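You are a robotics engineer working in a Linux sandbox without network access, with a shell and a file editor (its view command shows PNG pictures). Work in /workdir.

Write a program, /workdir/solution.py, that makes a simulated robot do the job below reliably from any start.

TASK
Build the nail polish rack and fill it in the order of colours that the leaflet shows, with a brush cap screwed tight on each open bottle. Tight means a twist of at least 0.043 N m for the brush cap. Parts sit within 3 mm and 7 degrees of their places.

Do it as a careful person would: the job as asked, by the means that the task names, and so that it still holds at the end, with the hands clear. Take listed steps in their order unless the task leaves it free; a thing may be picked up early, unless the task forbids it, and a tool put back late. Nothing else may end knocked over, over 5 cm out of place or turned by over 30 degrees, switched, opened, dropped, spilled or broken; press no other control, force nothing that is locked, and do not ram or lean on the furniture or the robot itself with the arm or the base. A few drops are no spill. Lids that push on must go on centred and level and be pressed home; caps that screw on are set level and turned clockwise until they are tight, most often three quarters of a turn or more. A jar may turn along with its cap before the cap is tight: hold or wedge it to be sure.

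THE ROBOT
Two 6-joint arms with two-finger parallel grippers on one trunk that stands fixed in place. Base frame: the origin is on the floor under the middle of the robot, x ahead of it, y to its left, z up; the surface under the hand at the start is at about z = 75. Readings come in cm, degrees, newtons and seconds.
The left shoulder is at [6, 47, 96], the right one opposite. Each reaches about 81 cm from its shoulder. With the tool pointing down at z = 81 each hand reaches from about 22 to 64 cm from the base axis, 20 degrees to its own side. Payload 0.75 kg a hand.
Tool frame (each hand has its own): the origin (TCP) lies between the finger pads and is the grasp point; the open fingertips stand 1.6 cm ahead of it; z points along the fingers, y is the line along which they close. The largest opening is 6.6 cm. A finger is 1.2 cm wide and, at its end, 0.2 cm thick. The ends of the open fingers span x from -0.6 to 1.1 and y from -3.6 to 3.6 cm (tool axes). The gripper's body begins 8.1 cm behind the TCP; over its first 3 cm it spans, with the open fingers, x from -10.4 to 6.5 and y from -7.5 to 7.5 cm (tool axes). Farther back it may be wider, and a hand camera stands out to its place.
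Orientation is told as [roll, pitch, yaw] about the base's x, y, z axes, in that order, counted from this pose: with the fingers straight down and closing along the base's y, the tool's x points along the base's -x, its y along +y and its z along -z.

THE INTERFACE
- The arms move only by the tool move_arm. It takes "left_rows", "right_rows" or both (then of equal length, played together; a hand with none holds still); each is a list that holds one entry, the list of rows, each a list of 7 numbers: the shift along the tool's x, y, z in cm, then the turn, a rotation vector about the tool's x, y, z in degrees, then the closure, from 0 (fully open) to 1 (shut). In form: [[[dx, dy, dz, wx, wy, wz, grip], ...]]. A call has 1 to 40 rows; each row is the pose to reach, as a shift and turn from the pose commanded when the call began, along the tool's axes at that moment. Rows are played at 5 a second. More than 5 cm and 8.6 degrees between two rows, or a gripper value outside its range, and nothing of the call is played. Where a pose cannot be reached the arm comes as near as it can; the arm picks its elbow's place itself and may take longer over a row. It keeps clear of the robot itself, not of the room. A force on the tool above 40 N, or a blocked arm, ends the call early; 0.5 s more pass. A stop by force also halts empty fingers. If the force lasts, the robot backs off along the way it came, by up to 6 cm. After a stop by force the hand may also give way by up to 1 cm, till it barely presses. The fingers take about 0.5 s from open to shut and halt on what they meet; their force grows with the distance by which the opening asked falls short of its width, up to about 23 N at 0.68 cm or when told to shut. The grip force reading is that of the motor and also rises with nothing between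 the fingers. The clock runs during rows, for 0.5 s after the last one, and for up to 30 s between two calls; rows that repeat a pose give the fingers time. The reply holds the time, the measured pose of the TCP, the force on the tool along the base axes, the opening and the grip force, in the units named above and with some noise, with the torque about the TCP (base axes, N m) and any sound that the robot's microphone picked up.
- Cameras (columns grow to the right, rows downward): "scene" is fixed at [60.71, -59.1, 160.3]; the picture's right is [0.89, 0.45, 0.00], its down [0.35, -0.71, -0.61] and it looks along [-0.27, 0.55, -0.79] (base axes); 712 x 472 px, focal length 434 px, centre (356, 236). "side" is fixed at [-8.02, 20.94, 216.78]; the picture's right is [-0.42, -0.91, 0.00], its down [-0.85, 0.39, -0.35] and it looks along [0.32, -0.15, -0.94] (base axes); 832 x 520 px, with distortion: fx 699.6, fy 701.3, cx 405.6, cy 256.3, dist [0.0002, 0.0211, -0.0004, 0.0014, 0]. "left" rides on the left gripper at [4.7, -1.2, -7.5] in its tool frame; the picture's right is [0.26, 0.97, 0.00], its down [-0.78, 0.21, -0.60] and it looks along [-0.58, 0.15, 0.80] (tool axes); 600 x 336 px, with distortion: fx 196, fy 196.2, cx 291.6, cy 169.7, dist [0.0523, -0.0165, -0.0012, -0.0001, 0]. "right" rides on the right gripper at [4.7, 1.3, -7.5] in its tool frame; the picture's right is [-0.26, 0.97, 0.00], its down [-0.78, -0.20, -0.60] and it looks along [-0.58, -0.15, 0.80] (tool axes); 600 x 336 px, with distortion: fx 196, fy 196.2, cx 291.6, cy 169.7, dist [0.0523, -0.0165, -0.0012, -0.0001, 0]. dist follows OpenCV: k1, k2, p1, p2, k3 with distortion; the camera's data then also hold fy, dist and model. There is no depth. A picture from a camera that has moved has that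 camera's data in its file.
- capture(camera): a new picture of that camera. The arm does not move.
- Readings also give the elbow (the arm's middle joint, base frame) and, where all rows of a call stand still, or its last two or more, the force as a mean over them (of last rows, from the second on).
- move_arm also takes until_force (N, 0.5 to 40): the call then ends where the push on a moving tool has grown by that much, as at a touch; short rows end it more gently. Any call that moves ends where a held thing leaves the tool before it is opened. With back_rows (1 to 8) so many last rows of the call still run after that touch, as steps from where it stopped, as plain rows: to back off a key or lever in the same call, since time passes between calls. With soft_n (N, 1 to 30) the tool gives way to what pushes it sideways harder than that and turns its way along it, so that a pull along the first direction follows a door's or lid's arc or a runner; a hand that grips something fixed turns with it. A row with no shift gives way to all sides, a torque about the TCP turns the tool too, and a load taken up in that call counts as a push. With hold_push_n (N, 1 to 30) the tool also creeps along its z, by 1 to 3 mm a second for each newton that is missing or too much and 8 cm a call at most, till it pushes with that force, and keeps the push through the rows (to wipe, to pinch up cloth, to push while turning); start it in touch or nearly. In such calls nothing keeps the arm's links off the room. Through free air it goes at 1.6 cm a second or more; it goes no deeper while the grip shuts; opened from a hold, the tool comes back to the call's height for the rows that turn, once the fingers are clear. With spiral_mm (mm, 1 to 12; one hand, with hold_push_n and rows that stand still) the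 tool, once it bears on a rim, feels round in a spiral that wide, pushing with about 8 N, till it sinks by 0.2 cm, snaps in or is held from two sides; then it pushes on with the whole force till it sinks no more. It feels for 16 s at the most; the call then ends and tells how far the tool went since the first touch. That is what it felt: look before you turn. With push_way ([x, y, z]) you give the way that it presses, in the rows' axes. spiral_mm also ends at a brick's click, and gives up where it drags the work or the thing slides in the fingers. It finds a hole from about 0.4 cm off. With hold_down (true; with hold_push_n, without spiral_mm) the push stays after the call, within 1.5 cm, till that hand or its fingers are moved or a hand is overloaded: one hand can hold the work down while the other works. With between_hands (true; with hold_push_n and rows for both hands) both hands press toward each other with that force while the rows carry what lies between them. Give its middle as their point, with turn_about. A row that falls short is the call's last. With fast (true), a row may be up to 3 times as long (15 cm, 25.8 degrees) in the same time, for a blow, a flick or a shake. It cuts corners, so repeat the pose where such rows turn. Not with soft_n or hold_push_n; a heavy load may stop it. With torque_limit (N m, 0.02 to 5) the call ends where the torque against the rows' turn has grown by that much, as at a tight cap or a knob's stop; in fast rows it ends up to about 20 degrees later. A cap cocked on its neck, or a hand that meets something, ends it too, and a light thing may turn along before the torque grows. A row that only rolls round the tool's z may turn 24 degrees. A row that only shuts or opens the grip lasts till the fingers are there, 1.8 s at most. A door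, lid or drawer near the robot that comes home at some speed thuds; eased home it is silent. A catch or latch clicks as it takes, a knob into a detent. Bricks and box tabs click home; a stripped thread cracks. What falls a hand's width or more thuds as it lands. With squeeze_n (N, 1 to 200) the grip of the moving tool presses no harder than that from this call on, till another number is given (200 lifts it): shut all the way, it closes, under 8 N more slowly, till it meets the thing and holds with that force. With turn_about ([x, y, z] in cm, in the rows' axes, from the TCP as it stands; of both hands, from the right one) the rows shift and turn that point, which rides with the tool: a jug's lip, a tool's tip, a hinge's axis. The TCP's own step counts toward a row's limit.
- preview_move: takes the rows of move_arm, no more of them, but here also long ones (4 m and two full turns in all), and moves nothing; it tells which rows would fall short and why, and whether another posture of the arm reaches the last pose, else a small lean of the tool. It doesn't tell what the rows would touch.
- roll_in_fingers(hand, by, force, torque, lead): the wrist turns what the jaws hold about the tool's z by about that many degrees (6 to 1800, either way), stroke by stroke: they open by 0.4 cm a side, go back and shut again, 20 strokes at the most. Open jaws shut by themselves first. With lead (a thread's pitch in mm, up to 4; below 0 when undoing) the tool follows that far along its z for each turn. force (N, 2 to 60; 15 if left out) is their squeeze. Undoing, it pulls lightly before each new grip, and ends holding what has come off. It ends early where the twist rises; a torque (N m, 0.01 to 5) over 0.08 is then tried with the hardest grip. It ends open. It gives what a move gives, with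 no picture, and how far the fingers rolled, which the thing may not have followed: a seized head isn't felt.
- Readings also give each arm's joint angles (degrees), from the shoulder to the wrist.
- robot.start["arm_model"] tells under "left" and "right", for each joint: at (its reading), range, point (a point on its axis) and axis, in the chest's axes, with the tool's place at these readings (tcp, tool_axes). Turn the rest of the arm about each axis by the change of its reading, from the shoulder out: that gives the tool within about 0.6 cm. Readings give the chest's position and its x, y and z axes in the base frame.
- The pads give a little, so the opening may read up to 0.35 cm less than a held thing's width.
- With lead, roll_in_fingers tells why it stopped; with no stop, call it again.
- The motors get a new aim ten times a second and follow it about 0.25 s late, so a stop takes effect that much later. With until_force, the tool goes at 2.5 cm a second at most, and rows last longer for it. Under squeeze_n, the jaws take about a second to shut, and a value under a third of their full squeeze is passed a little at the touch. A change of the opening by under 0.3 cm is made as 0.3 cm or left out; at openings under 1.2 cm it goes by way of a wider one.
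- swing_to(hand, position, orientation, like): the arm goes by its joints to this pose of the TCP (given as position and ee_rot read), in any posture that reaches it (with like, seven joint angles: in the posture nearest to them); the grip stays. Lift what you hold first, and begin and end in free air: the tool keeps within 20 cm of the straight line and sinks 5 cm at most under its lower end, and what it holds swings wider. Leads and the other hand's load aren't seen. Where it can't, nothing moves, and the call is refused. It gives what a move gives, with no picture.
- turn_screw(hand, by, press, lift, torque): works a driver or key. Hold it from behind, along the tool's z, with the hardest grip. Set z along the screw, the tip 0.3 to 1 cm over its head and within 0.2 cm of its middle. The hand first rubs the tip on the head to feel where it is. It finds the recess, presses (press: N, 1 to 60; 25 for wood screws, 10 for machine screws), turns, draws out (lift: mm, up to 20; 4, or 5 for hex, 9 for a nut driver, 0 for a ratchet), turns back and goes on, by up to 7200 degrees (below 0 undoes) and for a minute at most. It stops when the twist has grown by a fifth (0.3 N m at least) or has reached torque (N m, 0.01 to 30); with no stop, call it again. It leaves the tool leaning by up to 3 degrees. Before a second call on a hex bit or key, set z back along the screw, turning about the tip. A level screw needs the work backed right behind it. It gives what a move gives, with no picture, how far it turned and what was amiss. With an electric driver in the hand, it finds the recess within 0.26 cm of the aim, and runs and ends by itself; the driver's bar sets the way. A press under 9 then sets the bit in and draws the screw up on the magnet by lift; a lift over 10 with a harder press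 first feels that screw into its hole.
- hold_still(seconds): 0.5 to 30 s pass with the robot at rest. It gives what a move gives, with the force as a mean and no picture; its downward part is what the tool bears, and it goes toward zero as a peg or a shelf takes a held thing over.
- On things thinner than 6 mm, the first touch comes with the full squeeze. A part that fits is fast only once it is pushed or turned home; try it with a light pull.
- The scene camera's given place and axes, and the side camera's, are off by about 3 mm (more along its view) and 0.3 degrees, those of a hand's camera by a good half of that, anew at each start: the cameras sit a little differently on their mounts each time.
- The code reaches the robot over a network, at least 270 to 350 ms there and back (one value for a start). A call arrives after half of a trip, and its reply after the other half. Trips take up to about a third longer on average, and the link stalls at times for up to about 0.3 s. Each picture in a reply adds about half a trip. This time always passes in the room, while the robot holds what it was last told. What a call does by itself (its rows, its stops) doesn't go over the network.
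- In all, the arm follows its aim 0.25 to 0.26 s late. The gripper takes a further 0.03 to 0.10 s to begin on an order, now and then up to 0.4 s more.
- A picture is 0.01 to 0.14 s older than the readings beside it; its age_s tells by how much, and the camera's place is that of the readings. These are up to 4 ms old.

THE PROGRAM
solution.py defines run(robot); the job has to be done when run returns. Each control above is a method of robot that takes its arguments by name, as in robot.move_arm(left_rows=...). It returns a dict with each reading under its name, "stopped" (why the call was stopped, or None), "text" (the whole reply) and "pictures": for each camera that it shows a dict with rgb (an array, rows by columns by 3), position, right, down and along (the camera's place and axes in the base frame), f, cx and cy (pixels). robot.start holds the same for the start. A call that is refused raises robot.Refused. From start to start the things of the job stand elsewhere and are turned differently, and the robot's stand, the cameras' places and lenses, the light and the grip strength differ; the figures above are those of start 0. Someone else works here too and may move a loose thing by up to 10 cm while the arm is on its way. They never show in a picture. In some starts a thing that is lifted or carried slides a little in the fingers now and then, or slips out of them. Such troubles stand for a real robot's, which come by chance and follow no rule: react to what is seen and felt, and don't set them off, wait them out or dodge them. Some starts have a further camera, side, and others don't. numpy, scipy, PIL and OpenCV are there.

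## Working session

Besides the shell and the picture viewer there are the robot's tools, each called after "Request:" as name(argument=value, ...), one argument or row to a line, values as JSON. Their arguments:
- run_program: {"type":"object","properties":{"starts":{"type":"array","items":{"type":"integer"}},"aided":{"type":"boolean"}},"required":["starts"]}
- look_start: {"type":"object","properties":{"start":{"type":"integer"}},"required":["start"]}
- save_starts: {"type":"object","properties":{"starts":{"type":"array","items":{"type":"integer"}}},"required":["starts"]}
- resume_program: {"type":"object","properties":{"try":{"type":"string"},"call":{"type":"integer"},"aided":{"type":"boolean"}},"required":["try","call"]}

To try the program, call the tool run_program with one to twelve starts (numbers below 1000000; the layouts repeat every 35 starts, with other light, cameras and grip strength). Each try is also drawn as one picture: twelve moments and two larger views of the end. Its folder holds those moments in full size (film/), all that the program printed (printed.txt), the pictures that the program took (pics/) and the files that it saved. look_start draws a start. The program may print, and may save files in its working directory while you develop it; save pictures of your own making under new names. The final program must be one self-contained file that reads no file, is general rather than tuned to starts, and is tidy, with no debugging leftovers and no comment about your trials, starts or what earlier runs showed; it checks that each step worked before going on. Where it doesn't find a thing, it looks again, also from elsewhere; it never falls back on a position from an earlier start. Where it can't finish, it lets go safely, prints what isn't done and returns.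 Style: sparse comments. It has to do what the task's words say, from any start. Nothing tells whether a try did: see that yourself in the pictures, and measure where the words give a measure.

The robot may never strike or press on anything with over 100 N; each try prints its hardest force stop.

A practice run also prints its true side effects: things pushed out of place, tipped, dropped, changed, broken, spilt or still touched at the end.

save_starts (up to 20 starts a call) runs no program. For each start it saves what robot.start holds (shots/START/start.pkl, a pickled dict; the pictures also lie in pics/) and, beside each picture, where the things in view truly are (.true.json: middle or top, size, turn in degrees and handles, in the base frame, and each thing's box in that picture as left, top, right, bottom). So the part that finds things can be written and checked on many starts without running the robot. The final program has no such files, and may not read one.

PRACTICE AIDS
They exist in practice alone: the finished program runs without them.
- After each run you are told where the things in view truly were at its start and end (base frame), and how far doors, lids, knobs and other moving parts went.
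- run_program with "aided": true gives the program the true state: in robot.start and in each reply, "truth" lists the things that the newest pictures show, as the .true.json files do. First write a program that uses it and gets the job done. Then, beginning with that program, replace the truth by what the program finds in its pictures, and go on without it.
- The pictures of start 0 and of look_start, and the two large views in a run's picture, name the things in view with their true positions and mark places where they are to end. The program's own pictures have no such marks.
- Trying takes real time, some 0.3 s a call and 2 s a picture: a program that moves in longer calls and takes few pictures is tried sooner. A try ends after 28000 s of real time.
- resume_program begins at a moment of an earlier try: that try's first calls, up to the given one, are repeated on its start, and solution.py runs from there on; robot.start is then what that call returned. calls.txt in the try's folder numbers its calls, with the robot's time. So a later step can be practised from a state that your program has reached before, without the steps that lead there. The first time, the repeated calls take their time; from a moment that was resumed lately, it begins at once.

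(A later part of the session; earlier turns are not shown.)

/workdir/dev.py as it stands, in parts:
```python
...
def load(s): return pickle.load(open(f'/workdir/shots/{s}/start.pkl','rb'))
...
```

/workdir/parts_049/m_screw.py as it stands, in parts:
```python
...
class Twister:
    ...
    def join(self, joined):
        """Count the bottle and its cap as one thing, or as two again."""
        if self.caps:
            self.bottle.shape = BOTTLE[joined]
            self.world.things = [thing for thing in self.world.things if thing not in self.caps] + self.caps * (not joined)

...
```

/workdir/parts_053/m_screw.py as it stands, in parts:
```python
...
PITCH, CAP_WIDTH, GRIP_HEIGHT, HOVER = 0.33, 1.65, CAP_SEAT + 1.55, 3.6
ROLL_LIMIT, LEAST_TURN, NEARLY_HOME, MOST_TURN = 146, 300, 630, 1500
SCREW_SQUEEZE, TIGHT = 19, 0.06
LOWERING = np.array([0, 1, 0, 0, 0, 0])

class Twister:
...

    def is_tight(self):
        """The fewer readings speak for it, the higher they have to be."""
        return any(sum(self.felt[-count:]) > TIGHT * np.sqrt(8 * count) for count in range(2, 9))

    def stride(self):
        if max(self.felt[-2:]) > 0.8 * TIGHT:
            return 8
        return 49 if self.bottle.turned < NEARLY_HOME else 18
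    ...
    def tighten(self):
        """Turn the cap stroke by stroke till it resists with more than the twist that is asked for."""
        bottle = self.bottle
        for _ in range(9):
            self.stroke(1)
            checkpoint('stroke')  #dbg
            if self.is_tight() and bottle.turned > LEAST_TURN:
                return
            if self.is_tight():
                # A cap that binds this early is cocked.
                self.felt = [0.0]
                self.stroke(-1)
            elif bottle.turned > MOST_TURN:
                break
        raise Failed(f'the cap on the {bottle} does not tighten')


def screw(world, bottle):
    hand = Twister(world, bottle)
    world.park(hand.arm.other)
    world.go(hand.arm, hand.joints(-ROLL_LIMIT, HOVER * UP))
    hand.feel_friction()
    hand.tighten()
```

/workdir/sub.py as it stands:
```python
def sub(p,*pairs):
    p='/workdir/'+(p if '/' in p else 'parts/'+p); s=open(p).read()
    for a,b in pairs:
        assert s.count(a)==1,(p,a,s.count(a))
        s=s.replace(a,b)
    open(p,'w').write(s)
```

```bash
cd /workdir; cat parts/n_job.py; cat build.py; cat runs/053_start71/printed.txt
```

```text
# ---------------------------------------------------------------- the job

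DOUBTFUL = 12


def straighten(cap):
    """A cap is round: roll its frame so that the grasps of a lying one lie level."""
    if cap.kind == 'cap' and abs(cap.T[2, 2]) < 0.8:
        cap.put(cap.T @ pose(rz(np.arctan2(-cap.T[2, 1], -cap.T[2, 0]) / RAD)), (0.15, 0.15, 0.1, 2, 2, 2))


def is_open(bottle):
    return bottle.shape is BOTTLE[False] or not bottle.tight


class Job:
    def __init__(self, robot):
        self.world = World(robot)
        self.order, self.shunned, self.lost = {}, [], []

    @property
    def base(self):
        return self.world.all('base')[0]

    def persist(self, step, *args, tries=6):
        """Do a step; after a mishap, free the hands, find what is lost and try again. Gives None if it cannot be done."""
        met = []
        for _ in range(tries):
            try:
                self.recover()
                return step(*args)
            except Failed as trouble:
                if str(trouble) not in met:
                    print(f'Trouble: {trouble}.')
                met.append(str(trouble))
                log('TROUBLE', str(trouble), self.world.robot.n)  #dbg
                if isinstance(trouble, Lost) and trouble.thing not in self.lost:
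                    self.lost.append(trouble.thing)
                checkpoint('trouble')  #dbg
                if met[-3:] == met[-1:] * 3:
                    break
        return None

    def recover(self):
        for arm in self.world.arms.values():
            if arm.held:
                self.empty(arm)
            elif arm.grip == 1:
                arm.release(min(arm.width + 1, OPEN))
        while self.lost:
            find_again(self.world, self.lost[0])
            self.count_caps(self.lost.pop(0))

    def count_caps(self, near):
        """There is a loose cap for each bare neck."""
        world, caps = self.world, self.world.all('cap')
        spare = len(caps) - sum(bottle.shape is BOTTLE[False] for bottle in world.all('bottle'))
        for cap in [cap for cap in caps if cap.missing][:max(spare, 0)]:
            world.forget(cap)
            self.lost = [thing for thing in self.lost if thing is not cap]
        if spare < 0:
            self.lost.append(world.expect('cap', CAP, near.last_seen if near.missing else near.middle))

    def empty(self, arm):
        """Draw what a hand holds straight up, and set it down at a free spot."""
        world = self.world
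        if joint_room(arm.solve(shift(0, 0, 4) @ arm.T)) > -3:
            arm.line(shift(0, 0, 4) @ arm.T, 0.5)
        for hanging in (False, True):
            places = [p for group in rest_places(world, arm.held, hanging=hanging) for p in group if p.holder not in self.lost]
            legs = [leg for leg in ends_for_held(world, arm, places) if leg.cost < np.inf]
            if legs:
                return Setter(world, min(legs, key=lambda leg: leg.cost + hanging * apply(leg.end.T, leg.end.goal.lead)[2])).run()
        raise Failed(f'there is no room to set the {arm.held} down')

    def carry(self, thing, leg):
        log('LEG', str(thing), leg.arm.name, leg.cost, leg.total, 'ROUGH' * leg.start.grasps.rough, leg.end.goal.final, 'w', leg.start.grasps.width[leg.k], 'tilts', angle(leg.start.tools[leg.k][:3, 2], -UP), angle(leg.end.tools[leg.k][:3, 2], -UP), np.array([leg.start.opening(leg.k), leg.end.opening(leg.k)]).ravel(), thing.middle, angle(thing.T[:3, 2], UP))  #dbg
        self.shunned.append((leg.arm, leg.start.tools[leg.k]))
        if leg.start.grasps.rough:
            fetch(self.world, thing, leg)
        else:
            take(self.world, thing, leg)
            (Capper if thing.kind == 'cap' and leg.end.goal.final else Setter)(self.world, leg).run()
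            self.shunned.clear()
        log('END', str(thing), leg.end.goal.offset(thing), gap(thing.T, leg.end.goal.T)[1], true_of(self.world, thing))  #dbg
        checkpoint('carried ' + str(thing))  #dbg

    def set_aside(self, things):
        """Move the first of these things that can be moved to a free spot."""
        for planner, thing in itertools.product((plan, plan_fetch), things):
            straighten(thing)
            leg = planner(self.world, thing, shunned=self.shunned)
            if leg.arm:
                return self.carry(thing, leg)
        raise Lost(things[-1], 'cannot be taken')

    def neighbours(self, thing, point):
        far = {t: np.linalg.norm(apply(t.T, t.shape.skin) - point, axis=1).min() for t in self.world.loose()}
        return sorted((t for t in far if far[t] < 13 and t is not thing), key=far.get)

    def make_way(self, thing, places):
        """Move what keeps the hand from a thing or from its place; or else the thing itself, into the open."""
        near = self.neighbours(thing, thing.middle) + self.neighbours(thing, places[0].T[:3, 3])
        for ignoring in [[t] for t in near[:4]] + [near] * (len(near) > 1):
            if plan(self.world, thing, places, self.shunned, ignoring=ignoring).total < DOUBTFUL:
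                return self.set_aside(ignoring)
        leg = plan_fetch(self.world, thing, self.shunned)
        if leg.arm:
            return self.carry(thing, leg)
        return self.set_aside(near + [thing])

    def bring(self, things, places, attempt):
        """Make the next move that brings one of these things to one of these places."""
        loose = [t for t in things if t in self.world.loose()]
        if not loose:
            raise Lost(next(t for t in things if not t.place), 'is missing')
        for thing in loose:
            straighten(thing)
        legs = {t: plan(self.world, t, places, self.shunned, True) for t in loose}
        if min(leg.total for leg in legs.values()) > EXTRA_LEG + 1.5:
            legs = {t: plan(self.world, t, places, self.shunned) for t in loose}
        thing = min(loose, key=lambda t: legs[t].total)
        if legs[thing].arm:
            self.carry(thing, legs[thing])
        else:
            self.make_way(loose[attempt % len(loose)], places)

    def fill(self, things, places):
        """The one of these things that sits at one of these places; if none does, one is put there."""
        for attempt in range(9):
            for thing, place in itertools.product(things, places):
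                if thing.place and thing.place.holder is place.holder and norm((thing.place.T - place.T)[:3, 3]) < 1:
                    return thing
                if not thing.place and place.holds(thing):
                    thing.hand_over(place.holder)
                    thing.place = place
                    return thing
            self.bring(things, places, attempt)
        raise Failed(f'no way was found to put the {things[0]} in its place')

    def place_base(self):
        """Drag the base to where both hands can work on it."""
        world, stuck = self.world, []
        for _ in range(10):
            site = choose_site(world, self.base, self.order, stuck)
            if site is None:
                break
            way, arm, grasp, blocking = site
            world.kept_free = [(T, BASE.solids + (0, 0, 0, 2, 2, 0, 0)) for T in way]
            if not blocking:
                drag(world, self.base, arm, grasp, way[-1])
                checkpoint('dragged')  #dbg
            elif any(planner(world, thing).arm for planner in (plan, plan_fetch) for thing in blocking):
                self.set_aside(blocking)
            else:
                stuck += blocking
        world.kept_free = []

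    def set_sides(self):
        if not any(thing.holder is self.base for thing in self.world.things):
            self.place_base()
        slots = [side_places(self.base, x) for x in both(SLOT_X)]
        slots.sort(key=lambda places: -norm(places[0].T[:3, 3] - SHOULDER['left']))
        return [self.fill(self.world.all('side'), places) for places in slots]

    def set_tiers(self):
        """Front to back, as the fingers need the room behind each tier."""
        return {row: self.fill(self.world.all('tier'), tier_places(self.base, row)) for row in (-1, 0, 1)}

    def set_bottle(self, bottle):
        row, column = self.order[bottle.colour]
        return self.fill([bottle], bottle_places(self.set_tiers()[row], row, column))

    def set_cap(self, bottle):
        for attempt in range(9):
            if bottle.shape is BOTTLE[True]:
                return
            self.count_caps(bottle)
            self.bring(self.world.all('cap'), cap_places(bottle), attempt)
        raise Failed(f'no way was found to put a cap on the {bottle}')

    def close(self, bottle):
        bottle.tight = False
        self.set_bottle(bottle)
        try:
            self.set_cap(bottle)
            screw(self.world, bottle)
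        except Failed:
            self.lost.insert(0, bottle)
            raise
        bottle.tight = True
        checkpoint('screwed')  #dbg

    def set_bottles(self):
        """From the back row to the front."""
        def rank(bottle):
            row, column = self.order[bottle.colour]
            pocket = apply(self.base.T, pocket_pose(row, column)[:3, 3])
            return -row, bottle.shape is BOTTLE[True], -norm(pocket - SHOULDER['right'])

        for bottle in sorted(self.world.all('bottle'), key=rank):
            if not bottle.place:
                self.persist(self.set_bottle, bottle)

    def build(self):
        """The leaflet's steps: the sides, the tiers, the bottles, the caps."""
        if not (self.persist(self.set_sides, tries=10) and self.persist(self.set_tiers, tries=10)):
            return
        self.set_bottles()
        self.persist(self.inspect, tries=2)
        self.set_bottles()
        for bottle in sorted(self.world.all('bottle'), key=lambda b: self.order[b.colour][0]):
            if bottle.place and is_open(bottle):
                self.persist(self.close, bottle)
        self.persist(self.inspect, tries=2)

    def inspect(self):
        """Look over the bottles in the rack from several sides."""
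        world, bottles, views = self.world, [b for b in self.world.all('bottle') if b.place], []
        arm = world.nearest_first(self.base.at)[0]
        world.open_up(arm)
        world.park(arm.other)
        for bottle in bottles[::4]:
            if world.turn_to(arm, bottle, views):
                views += world.look(arm)
        for bottle in bottles:
            bottle.doubt((0.05, 0.05, 0.1, 1, 1, 1))
            seated = confirm(world, bottle, views, (0.3, 0.3, 0.6, 8, 8, 8)) is not False and bottle.place.holds(bottle)
            if not seated or is_covered(world, bottle, views) == (bottle.shape is BOTTLE[False]):
                self.lost.append(bottle)
        log('inspected', [str(t) for t in self.lost])  #dbg
        self.recover()

    def undone(self):
        if not self.order:
            return ['nothing has been built']
        things = self.world.things
        return ([f'the {t} is not in its place' for t in things if t.kind in ('side', 'tier', 'bottle') and not t.place]
                + [f'the {t} has no tight cap' for t in things if is_open(t) and not t.missing])

    def withdraw(self):
        for arm in self.world.arms.values():
            self.world.park(arm)
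        return True

    def lay_down(self):
        """The last resort: lower what is still held till it touches, and let go."""
        for arm in self.world.arms.values():
            if arm.held:
                hull = apply(arm.held.T, arm.held.shape.skin)
                arm.line(shift(0, 0, (ground(self.world, hull) - hull[:, 2]).max()) @ arm.T, 0.4, until_force=8)
                let_go(arm, None, min(arm.width + 1.5, OPEN))
        self.withdraw()

    def do(self):
        self.order = survey(self.world)
        checkpoint('surveyed')  #dbg
        for _ in range(3):
            self.build()
            if not self.undone():
                break
        self.persist(self.withdraw)


def run(robot):
    job = Job(robot)
    try:
        job.do()
    except Failed as trouble:
        print(f'Stopped: {trouble}.')
    finally:
        with contextlib.suppress(Failed):
            job.lay_down()
    print(f'Not done: {"; ".join(job.undone())}.' if job.undone() else 'The rack is built and filled, and all caps are tight.')
import sys,glob
parts=sorted(glob.glob('/workdir/parts/[a-z]_*.py'))
def source(extra=(),debug=True):
    s=''.join(open(p).read() for p in parts)
    if not debug: s=''.join(l for l in s.splitlines(True) if not l.rstrip().endswith('#dbg'))
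    return s+''.join('\n\n'+open('/workdir/'+e).read() for e in extra)
if __name__=='__main__':
    open('/workdir/solution.py','w').write(source(sys.argv[1:],len(sys.argv)>1))
Trouble: the tier does not take the green bottle.
Trouble: the green bottle is not where it was.
Trouble: the tier does not take the yellow bottle.
DONE []
```

```bash
cd /workdir; cat > /tmp/e1.py <<'EOF'
from sub import sub
sub('m_screw.py',
("""ROLL_LIMIT, LEAST_TURN, NEARLY_HOME, MOST_TURN = 146, 300, 630, 1500
SCREW_SQUEEZE, TIGHT = 19, 0.06
""","""ROLL_LIMIT, LEAST_TURN, NEARLY_HOME, THREAD, MOST_TURN = 146, 300, 630, 740, 1500
SCREW_SQUEEZE, TIGHT, BINDING = 19, 0.06, 0.09
"""),
("""    def is_tight(self):
        \"\"\"The fewer readings speak for it, the higher they have to be.\"\"\"
        return any(sum(self.felt[-count:]) > TIGHT * np.sqrt(8 * count) for count in range(2, 9))

    def stride(self):
        if max(self.felt[-2:]) > 0.8 * TIGHT:
""","""    @property
    def enough(self):
        \"\"\"Before the thread has run out, it takes more twist to tell a stop from the wrist's friction.\"\"\"
        return TIGHT if self.bottle.turned > THREAD else BINDING

    def is_tight(self):
        \"\"\"The fewer readings speak for it, the higher they have to be.\"\"\"
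        return any(sum(self.felt[-count:]) > self.enough * np.sqrt(8 * count) for count in range(2, 9))

    def stride(self):
        if max(self.felt[-2:]) > 0.8 * (TIGHT if self.bottle.turned > NEARLY_HOME else BINDING):
"""),
("""        bottle = self.bottle
        for _ in range(9):""","""        bottle, least = self.bottle, NEARLY_HOME
        for _ in range(9):"""),
("""bottle.turned > LEAST_TURN:
                return
            if self.is_tight():
                # A cap that binds this early is cocked.
                self.felt = [0.0]
""","""bottle.turned > least:
                return
            if self.is_tight():
                # A cap that binds this early may be cocked.
                self.felt, least = [0.0], LEAST_TURN
"""),
("""    hand.tighten()
""","""    hand.tighten()
    print(f'The cap on the {bottle} holds {np.mean(hand.felt[-3:]):.2f} N m after {bottle.turned:.0f} degrees.')
"""))
EOF
PYTHONPATH=. python3 /tmp/e1.py; python3 - <<'EOF'
import pickle, numpy as np
caps=pickle.load(open('/tmp/caps.pkl','rb'))
for n,c,idle in caps:
    if c[-1,1]<725 or (c[-1,1]>770): print(n, ' '.join('%d:%d'%(t,100*f) for t,f in c[-12:,1:3]))
EOF
```

```text
/046_start23 65:4 73:0 81:0 130:1 179:1 228:-3 277:0 295:0 344:-3 393:1 442:10 450:8
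/046_start23 672:0 690:2 708:2 726:0 744:-1 762:0 780:0 798:0 816:2 834:3 852:7 860:15
/048_start37 689:6 697:-1 705:-2 723:1 741:0 759:0 777:-3 795:3 813:1 831:7 839:5 847:6
/048_start39 390:4 439:3 488:-2 537:0 586:0 635:-4 653:3 671:2 689:0 707:5 715:5 723:8
/048_start40 390:3 439:0 488:2 537:-3 584:0 633:0 651:0 669:1 687:-1 705:5 713:8 721:13
/048_start42 448:2 456:-3 505:3 554:0 587:0 636:-1 654:-3 672:0 690:-1 708:8 716:4 724:7
/048_start44 587:4 636:0 654:0 672:-2 690:2 708:1 726:0 744:0 762:1 780:3 798:4 816:14
/049_start47 634:-1 652:0 670:0 688:2 706:3 724:3 742:2 760:8 768:6 776:3 784:11 792:11
/049_start51 834:-1 852:-1 870:3 883:1 901:-2 919:3 937:-1 955:-1 973:0 991:7 999:12 1007:15
/049_start52 690:-3 708:3 726:4 744:-5 762:5 770:1 778:6 786:9 794:5 802:3 810:5 818:18
/049_start52 587:0 636:0 654:-2 672:-4 690:1 708:0 726:3 744:0 762:10 770:8 778:10 786:12
/049_start56 686:-2 704:0 722:-1 740:2 758:3 776:0 794:1 812:0 830:5 838:7 846:12 854:20
/049_start57 725:0 743:1 761:-2 779:-4 797:-5 815:0 833:0 851:0 869:4 879:8 887:9 895:13
/049_start57 687:5 695:-6 703:-3 721:-1 739:-1 757:0 775:-3 793:9 801:6 809:5 817:7 825:14
/049_start57 391:0 440:-3 489:-4 538:1 585:-1 634:-3 652:-1 670:6 678:-2 686:-1 704:14 712:14
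/049_start59 800:7 808:2 816:2 834:0 852:2 870:5 878:3 886:8 894:6 902:9 910:5 918:20
/049_start81 653:-1 671:3 689:2 707:-1 725:-1 743:0 761:-4 779:3 797:9 805:6 813:8 821:16
/051_start64 538:2 586:0 635:2 653:4 671:1 689:-3 707:-1 725:2 743:2 761:10 769:7 777:17
/052_start60 391:-3 440:3 489:-5 538:-2 587:-1 636:1 654:0 672:-1 690:0 708:8 716:8 724:12
/052_start60 653:3 671:3 689:1 707:3 725:0 743:-2 761:0 779:1 797:2 815:4 823:11 831:21
/052_start65 635:2 653:1 671:6 679:-1 687:-1 705:0 723:2 741:4 759:5 767:7 775:4 783:18
/052_start66 669:1 687:2 705:-3 723:-1 741:-4 759:-1 777:-3 795:1 813:0 831:8 839:12 847:15
/052_start66 851:-3 869:4 882:3 900:-1 918:1 936:1 954:-2 972:0 990:8 998:7 1006:5 1014:19
/052_start82 688:0 706:-2 724:-1 742:-5 760:0 778:-1 796:-2 814:4 832:1 850:4 868:17 876:23
/053_start71 343:-4 392:-3 441:0 490:0 539:3 588:0 637:2 655:-5 673:-5 691:7 699:6 707:17
/053_start71 285:-1 293:8 301:3 309:9 317:-2 325:6 333:6 341:7 349:9 357:8 365:2 373:9
/053_start75 634:3 652:2 670:-2 688:0 706:2 724:8 732:3 740:5 748:12 756:4 764:2 782:9
/053_start78 690:-2 708:1 726:-2 744:1 762:3 780:9 788:6 796:10 804:1 812:6 820:5 828:15
/053_start80 391:-1 440:-4 489:-5 538:3 586:3 635:-1 653:0 671:-2 689:0 707:10 715:9 723:13
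```

```bash
cd /workdir; cat parts/a_math.py parts/b_shapes.py parts/c_gripper.py parts/d_filter.py parts/d_palette.py
```

```text
"""Builds the nail polish rack, fills it as the leaflet shows and screws the brush caps on.

Lengths are in cm and angles in degrees. Poses are 4 x 4 matrices.
"""
import contextlib
import copy
import functools
import itertools

import cv2
import numpy as np
from scipy.ndimage import gaussian_filter
from scipy.optimize import linear_sum_assignment
from scipy.spatial.transform import Rotation

cv2.setNumThreads(1)

EX, EY, UP = np.eye(3)
RAD = np.pi / 180
FINGERS_DOWN = np.diag([-1.0, 1.0, -1.0])


class Failed(Exception):
    """A step did not work out."""


class Lost(Failed):
    """A thing is not where it was thought to be."""

    def __init__(self, thing, how='is not where it was'):
        super().__init__(f'the {thing} {how}')
        self.thing = thing


# ---------------------------------------------------------------- poses

def unit(v):
    return v / (np.linalg.norm(v, axis=-1, keepdims=True) + 1e-12)


def norm(v):
    return float(np.linalg.norm(v))


def dots(a, b):
    return np.einsum('...i,...i->...', a, b)


def cross(a, b):
    a, b = np.asarray(a), np.asarray(b)
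    return a[..., [1, 2, 0]] * b[..., [2, 0, 1]] - a[..., [2, 0, 1]] * b[..., [1, 2, 0]]


def angle(a, b):
    return float(np.arccos(np.clip(unit(a) @ unit(b), -1, 1)) / RAD)


def wrap(a, period=360):
    return (a + period / 2) % period - period / 2


def turn(v):
    return cv2.Rodrigues(np.asarray(v, float) * RAD)[0]


def turn_of(R):
    return cv2.Rodrigues(np.ascontiguousarray(R))[0].ravel() / RAD


def rx(a):
    return turn([a, 0, 0])


def ry(a):
    return turn([0, a, 0])


def rz(a):
    return turn([0, 0, a])


def pose(R=None, p=(0, 0, 0)):
    T = np.eye(4)
    if R is not None:
        T[:3, :3] = R
    T[:3, 3] = p
    return T


def shift(*p):
    return pose(None, p if len(p) == 3 else p[0])


def flat(x, y, z, yaw):
    return pose(rz(yaw), (x, y, z))


def yaw_of(T):
    return float(np.arctan2(T[1, 0], T[0, 0]) / RAD)


def inv(T):
    return pose(T[:3, :3].T, -T[:3, :3].T @ T[:3, 3])


def apply(T, points):
    return np.asarray(points) @ T[:3, :3].T + T[:3, 3]


def twist(x):
    return pose(turn(x[3:]), x[:3])


def untwist(T):
    return np.r_[T[:3, 3], turn_of(T[:3, :3])]


def gap(A, B):
    """Distance and angle between two poses."""
    d = untwist(inv(A) @ B)
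    return norm(d[:3]), norm(d[3:])


def between(A, B, share):
    return A @ twist(share * untwist(inv(A) @ B))


def adjoint(T):
    A = np.zeros((6, 6))
    A[:3, :3] = A[3:, 3:] = T[:3, :3]
    A[:3, 3:] = cross(T[:3, 3], T[:3, :3].T).T * RAD
    return A


def frame(z, x):
    """Rotation with its z axis along z and its x axis as near to x as can be."""
    z = unit(np.asarray(z, float))
    y = unit(cross(z, x))
    return np.array([cross(y, z), y, z]).T


def heading(a):
    return np.array([np.cos(a * RAD), np.sin(a * RAD), 0.0])


# ---------------------------------------------------------------- arm kinematics

UPPER_ARM, FOREARM, HAND, BEND = 30.585, 30.0, 19.97, 11.227
SHOULDER = {'left': np.array([6.0, 47, 96]), 'right': np.array([6.0, -47, 96])}
JOINT_LOW = np.array([-170, -95, BEND + 18, -130, 10, -168])
JOINT_HIGH = np.array([170, 66, 165, 130, 121, 168])


def links(q):
    """Tool pose, joint axes and points on these axes, all from the shoulder."""
    A = rz(q[0])
    F = A @ ry(q[1] + q[2])
    rolled = F @ rz(q[3])
    R = rolled @ ry(q[4]) @ rz(q[5])
    elbow = UPPER_ARM * (A @ ry(q[1] + BEND))[:, 2]
    wrist = elbow + FOREARM * F[:, 2]
    axes = np.array([UP, A[:, 1], A[:, 1], F[:, 2], rolled[:, 1], R[:, 2]])
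    return pose(R, wrist + HAND * R[:, 2]), axes, np.array([0 * UP, 0 * UP, elbow, wrist, wrist, wrist])


def forward(q):
    return links(q)[0]


def inverse(T):
    w = T[:3, 3] - HAND * T[:3, 2]
    c = (w @ w - UPPER_ARM ** 2 - FOREARM ** 2) / (2 * UPPER_ARM * FOREARM)
    if abs(c) > 1:
        return None
    bend = np.arccos(c)
    lean = np.arctan2(np.hypot(w[0], w[1]), w[2]) - np.arctan2(FOREARM * np.sin(bend), UPPER_ARM + FOREARM * c)
    waist = np.arctan2(w[1], w[0])
    M = (rz(waist / RAD) @ ry((lean + bend) / RAD)).T @ T[:3, :3]
    q = [waist, lean - BEND * RAD, bend + BEND * RAD, np.arctan2(M[1, 2], M[0, 2]),
         np.arccos(min(1.0, max(-1.0, M[2, 2]))), np.arctan2(M[2, 1], -M[2, 0])]
    return np.array(q) / RAD


def weight_torques(q):
    """Rough torque (N m) that the arm's own weight puts on each joint."""
    T, axes, points = links(q)
    elbow, wrist = points[2], points[3]
    centres = np.array([0.7 * elbow, (elbow + wrist) / 2, wrist + 9 * T[:3, 2]])
    masses = np.array([[0, 0, 0], [0.8, 0.75, 0.9], [0, 0.75, 0.9], [0, 0, 0.9], [0, 0, 0.9], [0, 0, 0]])
    levers = (masses[:, :, None] * (centres - points[:, None])).sum(1)
    return dots(cross(levers, -0.0981 * UP), axes)


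# ---------------------------------------------------------------- shapes

TABLE, TRAY_TOP, TRAY_HALF = 75.0, 75.6, (15.0, 14.0)
SLOT_X, SLOT_Y, BASE_TOP = 8.2, (-3.85, 6.25), 0.75
ROW_PITCH, ROW_RISE, POCKET_PITCH = 4.7, 2.6, 4.8
SIDE_STEP, TAB_HALF, TAB_HEIGHT, SIDE_FOOT, TONGUE_HALF = 0.4, 0.8, 1.4, -3.4, 5.0
POCKET_DEPTH = 1.2
BODY_HALF, BODY_HEIGHT, BODY_CORNER = 1.35, 3.55, 0.35
NECK_RADIUS, BORE_RADIUS, NECK_TOP = 0.6, 0.35, 4.8
CAP_RADIUS, CAP_TOP_RADIUS, CAP_LENGTH, BRUSH_TIP, CAP_SEAT = 0.9, 0.78, 3.4, -2.4, 3.7
BRIGHTER, DARKER, EITHER = 1, -1, 2
ALL_ROUND, SQUARE = range(0, 360, 15), (0, 90, 180, 270)


class Shape:
    """Solids (middle, half size, radius of the upright corners) and points along the edges that show."""

    def __init__(self, solids, edges, paints=()):
        self.solids, self.edges, self.paints = np.array(solids, float), np.vstack(edges), paints
        self.skin = np.vstack([skin_of(s) for s in self.solids])


def solid(x, y, z, corner=0.0):
    return [*np.mean([x, y, z], 1), *np.ptp([x, y, z], axis=1) / 2, corner]


def rod(radius, z, x=0.0, y=0.0):
    return solid((x - radius, x + radius), (y - radius, y + radius), z, radius)


def skin_of(s, step=0.7):
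    """Points all over the surface of a solid."""
    step = max(step, s[3:6].max() / 10)
    grid = np.stack(np.meshgrid(*[np.linspace(-1, 1, 2 + int(2 * h / step)) for h in s[3:6]]), -1).reshape(-1, 3)
    points = grid[np.abs(grid).max(1) > 0.999] * s[3:6]
    core = np.clip(points[:, :2], s[6] - s[3:5], s[3:5] - s[6])
    out = points[:, :2] - core
    points[:, :2] = core + unit(out) * np.minimum(np.linalg.norm(out, axis=1, keepdims=True), s[6])
    return points + s[:3]


def edge(a, b, face, other, step, radius=0.0, crease=0, outline=EITHER, paint=0):
    """Points along an edge between two faces. crease and outline tell how the inner side compares
    with the outer one when both faces show, or only one; paint is the kind of colour inside."""
    a, b = np.array(a, float), np.array(b, float)
    length = norm(b - a)
    trim = min(0.12, length / 4)
    count = max(1, round((length - 2 * trim) / step))
    share = (trim + (np.arange(count) + 0.5) / count * (length - 2 * trim)) / length
    rows = np.empty((count, 16))
    rows[:, :3] = a + share[:, None] * (b - a)
    rows[:, 3:] = [*unit(b - a), *face, *other, 0, crease, outline, paint]
    rows[:, 12] = np.interp(share, (0, 1), np.broadcast_to(radius, 2))
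    return rows


def rim(x, y, z, step, facing=1, hole=False, **looks):
    """The four edges of a level rectangle."""
    corners = [(x[0], y[0], z), (x[1], y[0], z), (x[1], y[1], z), (x[0], y[1], z)]
    walls = np.array([-EY, EX, EY, -EX]) * (-1 if hole else 1)
    return np.vstack([edge(corners[i], corners[(i + 1) % 4], facing * UP, walls[i], step, **looks) for i in range(4)])


def uprights(x, y, z, step, **looks):
    return np.vstack([edge((x * i, y * j, z[0]), (x * i, y * j, z[1]), EX * i, EY * j, step, **looks)
                      for i in (-1, 1) for j in (-1, 1)])


def ring(radius, z, count, facing=1, hole=False, **looks):
    rows = []
    for a in np.arange(count) * 360 / count:
        out, along = heading(a), heading(a + 90) * 0.01
        at = out * radius + z * UP
        rows.append(edge(at - along, at + along, facing * UP, -out if hole else out, 1, **looks))
    return np.vstack(rows)


def hole(x, y, z, step):
    return rim(x, y, z, step, hole=True, crease=BRIGHTER, outline=BRIGHTER)


def both(h):
    return -h, h


def base_shape():
    x, y = both(10), both(8.8)
    slots = [hole((s - 0.33, s + 0.33), SLOT_Y, BASE_TOP, 0.35) for s in both(SLOT_X)]
    return Shape([solid(x, y, both(BASE_TOP))],
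                 slots + [rim(x, y, BASE_TOP, 0.6, crease=BRIGHTER), rim(x, y, -BASE_TOP, 0.9, -1, outline=DARKER)])


def tray_shape(fittings):
    x, y = both(TRAY_HALF[0]), both(TRAY_HALF[1])
    return Shape([solid(x, y, (-0.6, 0)), *fittings],
                 [rim(x, y, 0, 0.7, outline=DARKER), rim(x, y, -0.6, 0.7, -1, outline=DARKER)])


def tier_shape():
    x, y = both(9.4), both(2.1)
    pockets = [hole((c - 1.4, c + 1.4), both(1.4), 0.8, 0.35) for c in (-POCKET_PITCH, 0, POCKET_PITCH)]
    holes = [hole((c - 0.35, c + 0.35), both(0.85), 0.8, 0.3) for c in both(SLOT_X)]
    return Shape([solid(x, y, both(0.8))],
                 pockets + holes + [rim(x, y, 0.8, 0.5, crease=BRIGHTER), rim(x, y, -0.8, 0.9, -1)])


def side_shape():
    x, end = both(0.3), 1.5 * ROW_PITCH
    solids = [solid(x, both(TONGUE_HALF), (-4.4, SIDE_FOOT))]
    path = [(-TONGUE_HALF, -4.4), (-TONGUE_HALF, SIDE_FOOT), (-end, SIDE_FOOT)]
    for row in (-1, 0, 1):
        y, z = row * ROW_PITCH, SIDE_STEP + row * ROW_RISE
        solids += [solid(x, (y - ROW_PITCH / 2, y + ROW_PITCH / 2), (SIDE_FOOT, z)),
                   solid(x, (y - TAB_HALF, y + TAB_HALF), (z, z + TAB_HEIGHT))]
        path += [(y - ROW_PITCH / 2, z), (y - TAB_HALF, z), (y - TAB_HALF, z + TAB_HEIGHT),
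                 (y + TAB_HALF, z + TAB_HEIGHT), (y + TAB_HALF, z), (y + ROW_PITCH / 2, z)]
    path += [(end, SIDE_FOOT), (TONGUE_HALF, SIDE_FOOT), (TONGUE_HALF, -4.4)]
    edges = []
    for a, b in zip(path, path[1:] + path[:1]):
        out = unit(np.array([0, a[1] - b[1], b[0] - a[0]]))
        edges += [edge((0.3 * s, *a), (0.3 * s, *b), out, s * EX, 0.35, crease=EITHER) for s in (-1, 1)]
    return Shape(solids, edges)


def cap_parts(z):
    top, looks = z + CAP_LENGTH, dict(outline=DARKER, paint=2)
    wall = uprights(0, 0, (z, top), 0.16, radius=(CAP_RADIUS, CAP_TOP_RADIUS), **looks)
    return [rod(CAP_RADIUS, (z, top))], [wall, ring(CAP_TOP_RADIUS, top, 18, **looks), ring(CAP_RADIUS, z, 18, -1, **looks)]


def cap_shape():
    solids, edges = cap_parts(0)
    brush = uprights(0, 0, (BRUSH_TIP, BRUSH_TIP + 1), 0.13, radius=(0.12, 0.18), outline=DARKER)
    return Shape(solids + [rod(0.17, (BRUSH_TIP, 0))], edges + [brush], (2, 0))


def bottle_shape(capped):
    core = BODY_HALF - BODY_CORNER
    solids = [solid(both(BODY_HALF), both(BODY_HALF), (0, BODY_HEIGHT), BODY_CORNER)]
    edges = [uprights(core, core, (0.25, BODY_HEIGHT - 0.2), 0.2, radius=BODY_CORNER, paint=1)]
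    for (z, r, facing), a in itertools.product(((0.2, 0.2, -1), (BODY_HEIGHT - 0.12, 0.12, 1)), SQUARE):
        middle, along = heading(a) * (BODY_HALF - r) + z * UP, heading(a + 90) * core
        edges.append(edge(middle - along, middle + along, facing * UP, heading(a), 0.2, radius=r, paint=1))
    if capped:
        more, others = cap_parts(CAP_SEAT)
        return Shape(solids + more, edges + others, (1, 2))
    edges += [ring(BORE_RADIUS, NECK_TOP, 12, hole=True, crease=BRIGHTER, outline=BRIGHTER), ring(NECK_RADIUS, NECK_TOP, 16),
              uprights(0, 0, (BODY_HEIGHT + 0.25, NECK_TOP), 0.2, radius=NECK_RADIUS)]
    return Shape(solids + [rod(NECK_RADIUS, (BODY_HEIGHT, NECK_TOP))], edges, (1, 0))


def leaflet_shape():
    x, y = both(21), (0, 30)
    solids = [solid(x, y, (-0.6, -0.1)), solid(both(16), y, (-13, -0.1))]
    return Shape(solids, [rim(x, y, 0, 0.8, crease=EITHER), rim(*MAP, 0, 0.3, crease=DARKER)])


def dryer_shape():
    x, y, corner = 9.5, 10.7, 4.5
    edges = [uprights(x - corner, y - corner, (1.5, 6.5), 0.5, radius=corner)]
    for a, (half, other) in zip(SQUARE, ((x, y), (y, x)) * 2):
        for z, radius, facing in ((1.2, 1.2, -1), (6.2, 2.8, 1)):
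            middle, along = heading(a) * (half - radius) + z * UP, heading(a + 90) * (other - corner)
            edges.append(edge(middle - along, middle + along, facing * UP, heading(a), 0.5, radius=radius))
    return Shape([solid(both(x), both(y), (0, 7.4), corner), solid(both(x - 0.9), both(y - 0.9), (7.4, 9.3), corner)], edges)


MAP, MAP_MIDDLE, MAP_PITCH = ((6.5, 14.15), (1.6, 8.35)), np.array([10.32, 5.4, 0]), np.array([1.83, 1.8, 0])
BASE, TIER, SIDE, CAP = base_shape(), tier_shape(), side_shape(), cap_shape()
LEAFLET, DRYER = leaflet_shape(), dryer_shape()
BOTTLE = {capped: bottle_shape(capped) for capped in (False, True)}
HOLDERS = [(x, -11.05) for x in both(7.6)]
STANDS = [(11.45, y, 2.7) for y in (-10.5, -3.5, 3.5, 10.5)]
TRAY = {'left': tray_shape([solid((x - 5.8, x + 5.8), (y + 0.35 * s, y + s), (0, 1.1)) for x, y in HOLDERS for s in (-1, 1)]),
        'right': tray_shape([rod(1.25, (0, z), x, y) for x, y, z in STANDS])}


# ---------------------------------------------------------------- gripper

OPEN, TIP, PAD_X = 6.6, 1.65, 0.3
# Cross-sections of a finger: z, its two x limits, and how far its inner and outer face stand off the gap.
FINGER = np.array([[TIP, -0.2, 0.85, 0.0, 0.2], [-1.5, -1.25, 1.5, 0.2, 1.45], [-3.4, -1.9, 1.9, 0.35, 2.3],
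                   [-4.6, -2.3, 2.6, 0.4, 2.7], [-6.5, -2.6, 2.7, 0.4, 3.0]])
FINGER_LINES = np.array([[[0.85, 0.03, TIP], [1.48, 1.43, -1.5]], [[-0.17, 0.01, TIP], [-1.22, 0.28, -1.5]]])
HAND_SOLIDS = np.array([solid(both(2.6), both(7.5), (-9.6, -6.5)), solid((3.4, 6.4), both(2.6), (-10.5, -6.4)),
                        solid((-10.5, -2.6), both(2.7), (-13.2, -8.1)), solid(both(3.4), both(3.8), (-15, -9.6)),
                        solid(both(3.0), both(3.0), (-23, -15))])
HAND_SKIN = np.vstack([skin_of(s, 1.7) for s in HAND_SOLIDS])


def finger_section(z):
    return np.array([np.interp(-z, -FINGER[:, 0], FINGER[:, k]) for k in range(1, 5)])


def finger_skin():
    points = []
    for z in (TIP, 1.3, 0.9, 0.4, -0.2, -0.8, -1.5, -2.1, -2.7, -3.4, -4, -4.6, -5.5, -6.5):
        x0, x1, y0, y1 = finger_section(z)
        xs = np.linspace(x0, x1, 2 + int((x1 - x0) / 0.9))
        points += [(x, y, z) for x in xs for y in (y0, y1)]
        points += [(x, (y0 + y1) / 2, z) for x in (x0, x1) if y1 - y0 > 1]
    return np.array(points)


FINGER_SKIN = finger_skin()


def both_fingers(points, width):
    one = points + EY * width / 2
    return np.vstack([one, one * (1, -1, 1)])


def gripper_skin(width):
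    return np.vstack([both_fingers(FINGER_SKIN, width), HAND_SKIN])


def gripper_solids(width):
    solids = list(HAND_SOLIDS)
    cuts = (TIP, 0.7, -0.4, -1.6, -3.0, -6.5)
    for front, back in zip(cuts, cuts[1:]):
        x0, x1, _, y = finger_section(back)
        solids += [solid((x0, x1), (s * width / 2, s * (width / 2 + y)), (back, front)) for s in (-1, 1)]
    return np.array(solids)


def finger_edges():
    """The outlines by which a hand's camera finds its own open fingers."""
    edges = []
    for s in (-1, 1):
        outer, inner = (FINGER_LINES + EY * OPEN / 2) * (1, s, 1)
        edges += [edge(a, b, out, out, 0.12, outline=DARKER)
                  for a, b, out in ((*outer, s * EY), (*inner, -s * EY - EX), (outer[0], inner[0], UP))]
    return np.vstack(edges)


# ---------------------------------------------------------------- what is known, and how well

class Filter:
    """One Kalman filter over the errors of the arms, the cameras and the poses of all things."""

    SIZE = 260

    def __init__(self):
        self.x = np.zeros(self.SIZE)
        self.P = np.zeros((self.SIZE, self.SIZE))
        self.used, self.spare = 0, []

    def block(self, spread):
        part = self.spare.pop() if self.spare else slice(self.used, self.used + len(spread))
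        self.used = max(self.used, part.stop)
        self.restart(part, np.diag(np.square(spread)))
        return part

    def restart(self, part, covariance):
        self.x[part] = self.P[part] = self.P[:, part] = 0
        self.P[part, part] = covariance

    def fade(self, part, keep, spread):
        self.x[part] *= keep
        self.P[part] *= keep
        self.P[:, part] *= keep
        self.P[part, part] += np.diag(np.square(spread)) * (1 - keep ** 2)

    def own(self, part, T):
        """How a frame at T moves in the world with its six errors."""
        J = np.zeros((6, self.SIZE))
        J[:, part] = adjoint(T)
        return J


def spread_about(T, axes, spread):
    """Covariance of the pose T in its own frame, from spreads along and about other axes."""
    A = adjoint(pose(T[:3, :3].T @ axes))
    return A @ np.diag(np.square(spread)) @ A.T


NOWHERE, ROUGHLY = shift(0, 0, -100), (0.2, 0.2, 0.2, 7, 7, 7)


class Thing:
    """A rigid thing. It lies in the world, or rides on a holder: a hand or another thing."""

    def __init__(self, known, kind, shape, T, spread, colour=None):
        self.known, self.kind, self.shape, self.colour = known, kind, shape, colour
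        self.part = known.block(np.ones(6))
        self.holder, self.anchor = None, T
        self.place, self.last_seen, self.identified, self.mirages = None, None, kind != 'bottle', []
        self.turned, self.tight = 0.0, True
        self.least_support = {'tier': 0.68, 'side': 0.4}.get(kind, 0.5)
        self.put(T, spread)

    def __str__(self):
        return f'{self.colour} {self.kind}' if self.colour else self.kind

    def likeness(self, shares, paint):
        return 0.5 + 0.5 * verdicts(self.colour)[paint[:, None], tone_cell(shares)]

    @property
    def local(self):
        return self.anchor @ twist(self.known.x[self.part])

    @property
    def T(self):
        return self.local if self.holder is None else self.holder.T @ self.local

    @property
    def at(self):
        return self.T[:3, 3]

    @property
    def middle(self):
        return apply(self.T, self.shape.solids[0, :3])

    @property
    def missing(self):
        return self.at[2] < 0

    def vanish(self):
        if not self.missing:
            self.last_seen = self.middle
        self.put(NOWHERE, ROUGHLY)

    def jacobian(self):
        J = self.known.own(self.part, self.T)
        return J if self.holder is None else J + self.holder.jacobian()

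    def put(self, T, spread, holder=None):
        """Start anew from the pose T; it and its spread are told in the holder's axes."""
        self.holder, self.anchor = holder, T
        self.known.restart(self.part, spread_about(T, np.eye(3), spread))

    def doubt(self, spread):
        self.known.P[self.part, self.part] += spread_about(self.local, np.eye(3), spread)

    def reframe(self, T):
        """Move the thing by T in its own frame and keep what is known of the pose."""
        known, A = self.known, adjoint(inv(T))
        self.anchor = self.local @ T
        known.x[self.part] = 0
        known.P[self.part] = A @ known.P[self.part]
        known.P[:, self.part] = known.P[:, self.part] @ A.T

    def hand_over(self, holder):
        """Change the holder and keep what is known of the pose."""
        known, T = self.known, self.T
        B = adjoint(inv(T)) @ (self.jacobian() - (0 if holder is None else holder.jacobian()))
        known.P[self.part] = B @ known.P
        known.P[:, self.part] = known.P @ B.T
        known.x[self.part] = 0
        self.holder, self.anchor = holder, T if holder is None else inv(holder.T) @ T

    def spread_from(self, other, point):
        """How unsure a point of this thing is, as seen from another frame."""
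        B = adjoint(inv(self.T @ shift(point))) @ (self.jacobian() - other.jacobian())
        return np.sqrt(np.maximum(np.diag(B @ self.known.P @ B.T), 0))


class Solids:
    """Many solids in the world, to measure distances and to block rays."""

    def __init__(self, placed):
        placed = [(T, s) for T, s in placed if len(s)]
        self.R = np.concatenate([np.broadcast_to(T[:3, :3], (len(s), 3, 3)) for T, s in placed])
        self.middle = np.vstack([apply(T, s[:, :3]) for T, s in placed])
        self.half = np.vstack([s[:, 3:6] for _, s in placed])
        self.corner = np.concatenate([s[:, 6] for _, s in placed])
        extent = (np.abs(self.R) * self.half[:, None]).sum(2)
        self.low, self.high = self.middle - extent, self.middle + extent

    def near(self, low, high):
        return np.flatnonzero(((self.low < high) & (self.high > low)).all(1))

    def distance(self, points, most=2.0):
        """Signed distance of each point from the nearest solid, counted up to most."""
        k = self.near(points.min(0) - most, points.max(0) + most)
        found = np.full(len(points), float(most))
        k_at, p_at = np.nonzero(((points > self.low[k, None] - most) & (points < self.high[k, None] + most)).all(2))
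        if len(p_at):
            k = k[k_at]
            d = np.abs(np.einsum('ni,nij->nj', points[p_at] - self.middle[k], self.R[k])) - self.half[k]
            x, y = d[:, 0] + self.corner[k], d[:, 1] + self.corner[k]
            side = np.hypot(np.maximum(x, 0), np.maximum(y, 0)) + np.minimum(np.maximum(x, y), 0) - self.corner[k]
            d = np.hypot(np.maximum(side, 0), np.maximum(d[:, 2], 0)) + np.minimum(np.maximum(side, d[:, 2]), 0)
            np.minimum.at(found, p_at, d)
        return found

    def hide(self, eye, points, spare=0.15):
        """Which points cannot be seen from the eye."""
        k = self.near(np.minimum(points.min(0), eye), np.maximum(points.max(0), eye))
        half = self.half[k] - 0.05 - 0.3 * self.corner[k, None] * (1, 1, 0)
        start = np.einsum('ki,kij->kj', eye - self.middle[k], self.R[k])
        outside = (np.abs(start) > half).any(1)
        k, half, start = k[outside], half[outside, None], start[outside, None]
        ray = points - eye
        step = 1 / (ray @ self.R[k] + 1e-9)
        a, b = (-half - start) * step, (half - start) * step
        enter, leave = np.minimum(a, b).max(2), np.maximum(a, b).min(2)
        return ((enter < leave) & (leave > 0) & (enter < 1 - spare / np.linalg.norm(ray, axis=1))).any(0)


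class Scenery(Solids):
    """Solids that hide what is behind them. Against the dark ones, the outline of a dark thing is lost too."""

    def __init__(self, placed, dark):
        super().__init__(placed)
        self.dark = Solids(dark)

    def spoil(self, eye, points, dark):
        lost = self.hide(eye, points)
        if dark.any():
            ray = points[dark] - eye
            to_table = (eye[2] - TABLE) / np.maximum(-ray[:, 2:], 1e-3)
            lost[dark] |= self.dark.hide(eye, eye + ray * np.minimum(to_table, 6))
        return lost


# ---------------------------------------------------------------- colours

# Each colour as a share of the table's, and between which brightnesses it shows.
TINTS = {'red': (1, 0.25, 0.24, 0.26, 1.05), 'orange': (1, 0.53, 0.14, 0.33, 1.25), 'yellow': (1, 0.87, 0.18, 0.33, 1.3),
         'green': (0.47, 1, 0.47, 0.2, 1.0), 'teal': (0.36, 0.9, 1, 0.28, 1.25), 'blue': (0.29, 0.44, 1, 0.22, 1.1),
         'purple': (0.69, 0.39, 1, 0.19, 0.95), 'pink': (1, 0.62, 0.86, 0.34, 1.3), 'brown': (1, 0.67, 0.53, 0.13, 0.66),
         'black': (0.8, 0.84, 1, 0.08, 0.42), 'white': (0.8, 0.86, 1, 0.55, 1.7),
         'table': (1, 1, 1, 0.42, 1.3), 'tray': (1, 0.8, 0.65, 0.42, 0.98), 'wood': (1, 0.93, 0.82, 0.5, 1.3)}
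WARMER = {'black': 2.0, 'brown': 1.6, 'tray': 0.4}
BLUR = {'brown': (0.9, 1.2, 1), 'tray': (0.7, 1, 1)}
GLOSSES = (0, 1), (0.006, 0.6), (0.015, 0.4), (0.03, 0.25), (0.06, 0.15), (0.1, 0.08)
TONE = {name: k for k, name in enumerate(TINTS)}
PAINTS, GROUND = list(TINTS)[:9], [TONE['table'], TONE['tray'], TONE['wood']]
TONE_LOW, TONE_CELL, TONE_CELLS = np.array([-1.3, -1.3, -2.6]), np.array([0.04, 0.04, 0.1]), (74, 80, 34)


def tone_cell(shares):
    """Cell of a colour in the space of two hues and brightness."""
    r, g, b = np.moveaxis(np.log(shares + 0.08), -1, 0)
    cell = ((np.stack([r - g, g - b, (r + g + b) / 3], -1) - TONE_LOW) / TONE_CELL).astype(np.int32)
    return np.ravel_multi_index(np.moveaxis(cell, -1, 0), TONE_CELLS, mode='clip').astype(np.int32)


def palette():
    """For each cell, how likely it is each of the colours, in shade, gloss and warm reflected light."""
    table = []
    for name, (*tint, dim, bright) in TINTS.items():
        count = np.zeros(np.prod(TONE_CELLS), np.float32)
        light = np.geomspace(dim, bright, 40)[:, None]
        shade = np.interp(light, (dim, bright), (1, 0.1))
        for (gloss, weight), warmth in itertools.product(GLOSSES if name in PAINTS else ((0, 3),), np.linspace(0, 1, 6)):
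            warm = 1 - warmth * WARMER.get(name, 1) * np.array([0, 0.1, 0.22]) * shade
            mirrored = gloss * (np.array([0.7, 0.8, 1]) + warmth * shade * (0.4, 0.2, -0.15))
            np.add.at(count, tone_cell(((light * tint * warm) ** 2.2 + mirrored) ** (1 / 2.2)), weight)
        blur = BLUR.get(name, (1.5, 2, 1) if name in PAINTS else (1.1, 1.1, 1))
        table.append(gaussian_filter(count.reshape(TONE_CELLS), blur).ravel())
    table = np.array(table).T
    return table / (table.sum(1, keepdims=True) + 0.002)


PALETTE = palette()


@functools.cache
def verdicts(colour):
    """How much each cell speaks for the neck or brush, the body of this colour, and the cap."""
    worth = np.zeros((3, len(TINTS)), np.float32)
    worth[:, GROUND] = -1
    worth[0, [TONE['white'], TONE['black']]] = 1, 0.3
    worth[2, [TONE['black'], TONE['brown'], TONE['white']]] = 1, 0.4, 0.1
    if colour:
        worth[1, [TONE['white'], TONE['black'], TONE[colour]]] = -0.1, -0.15, 1
        worth[[0, 2], TONE[colour]] = -0.2
    return worth @ PALETTE.T
```

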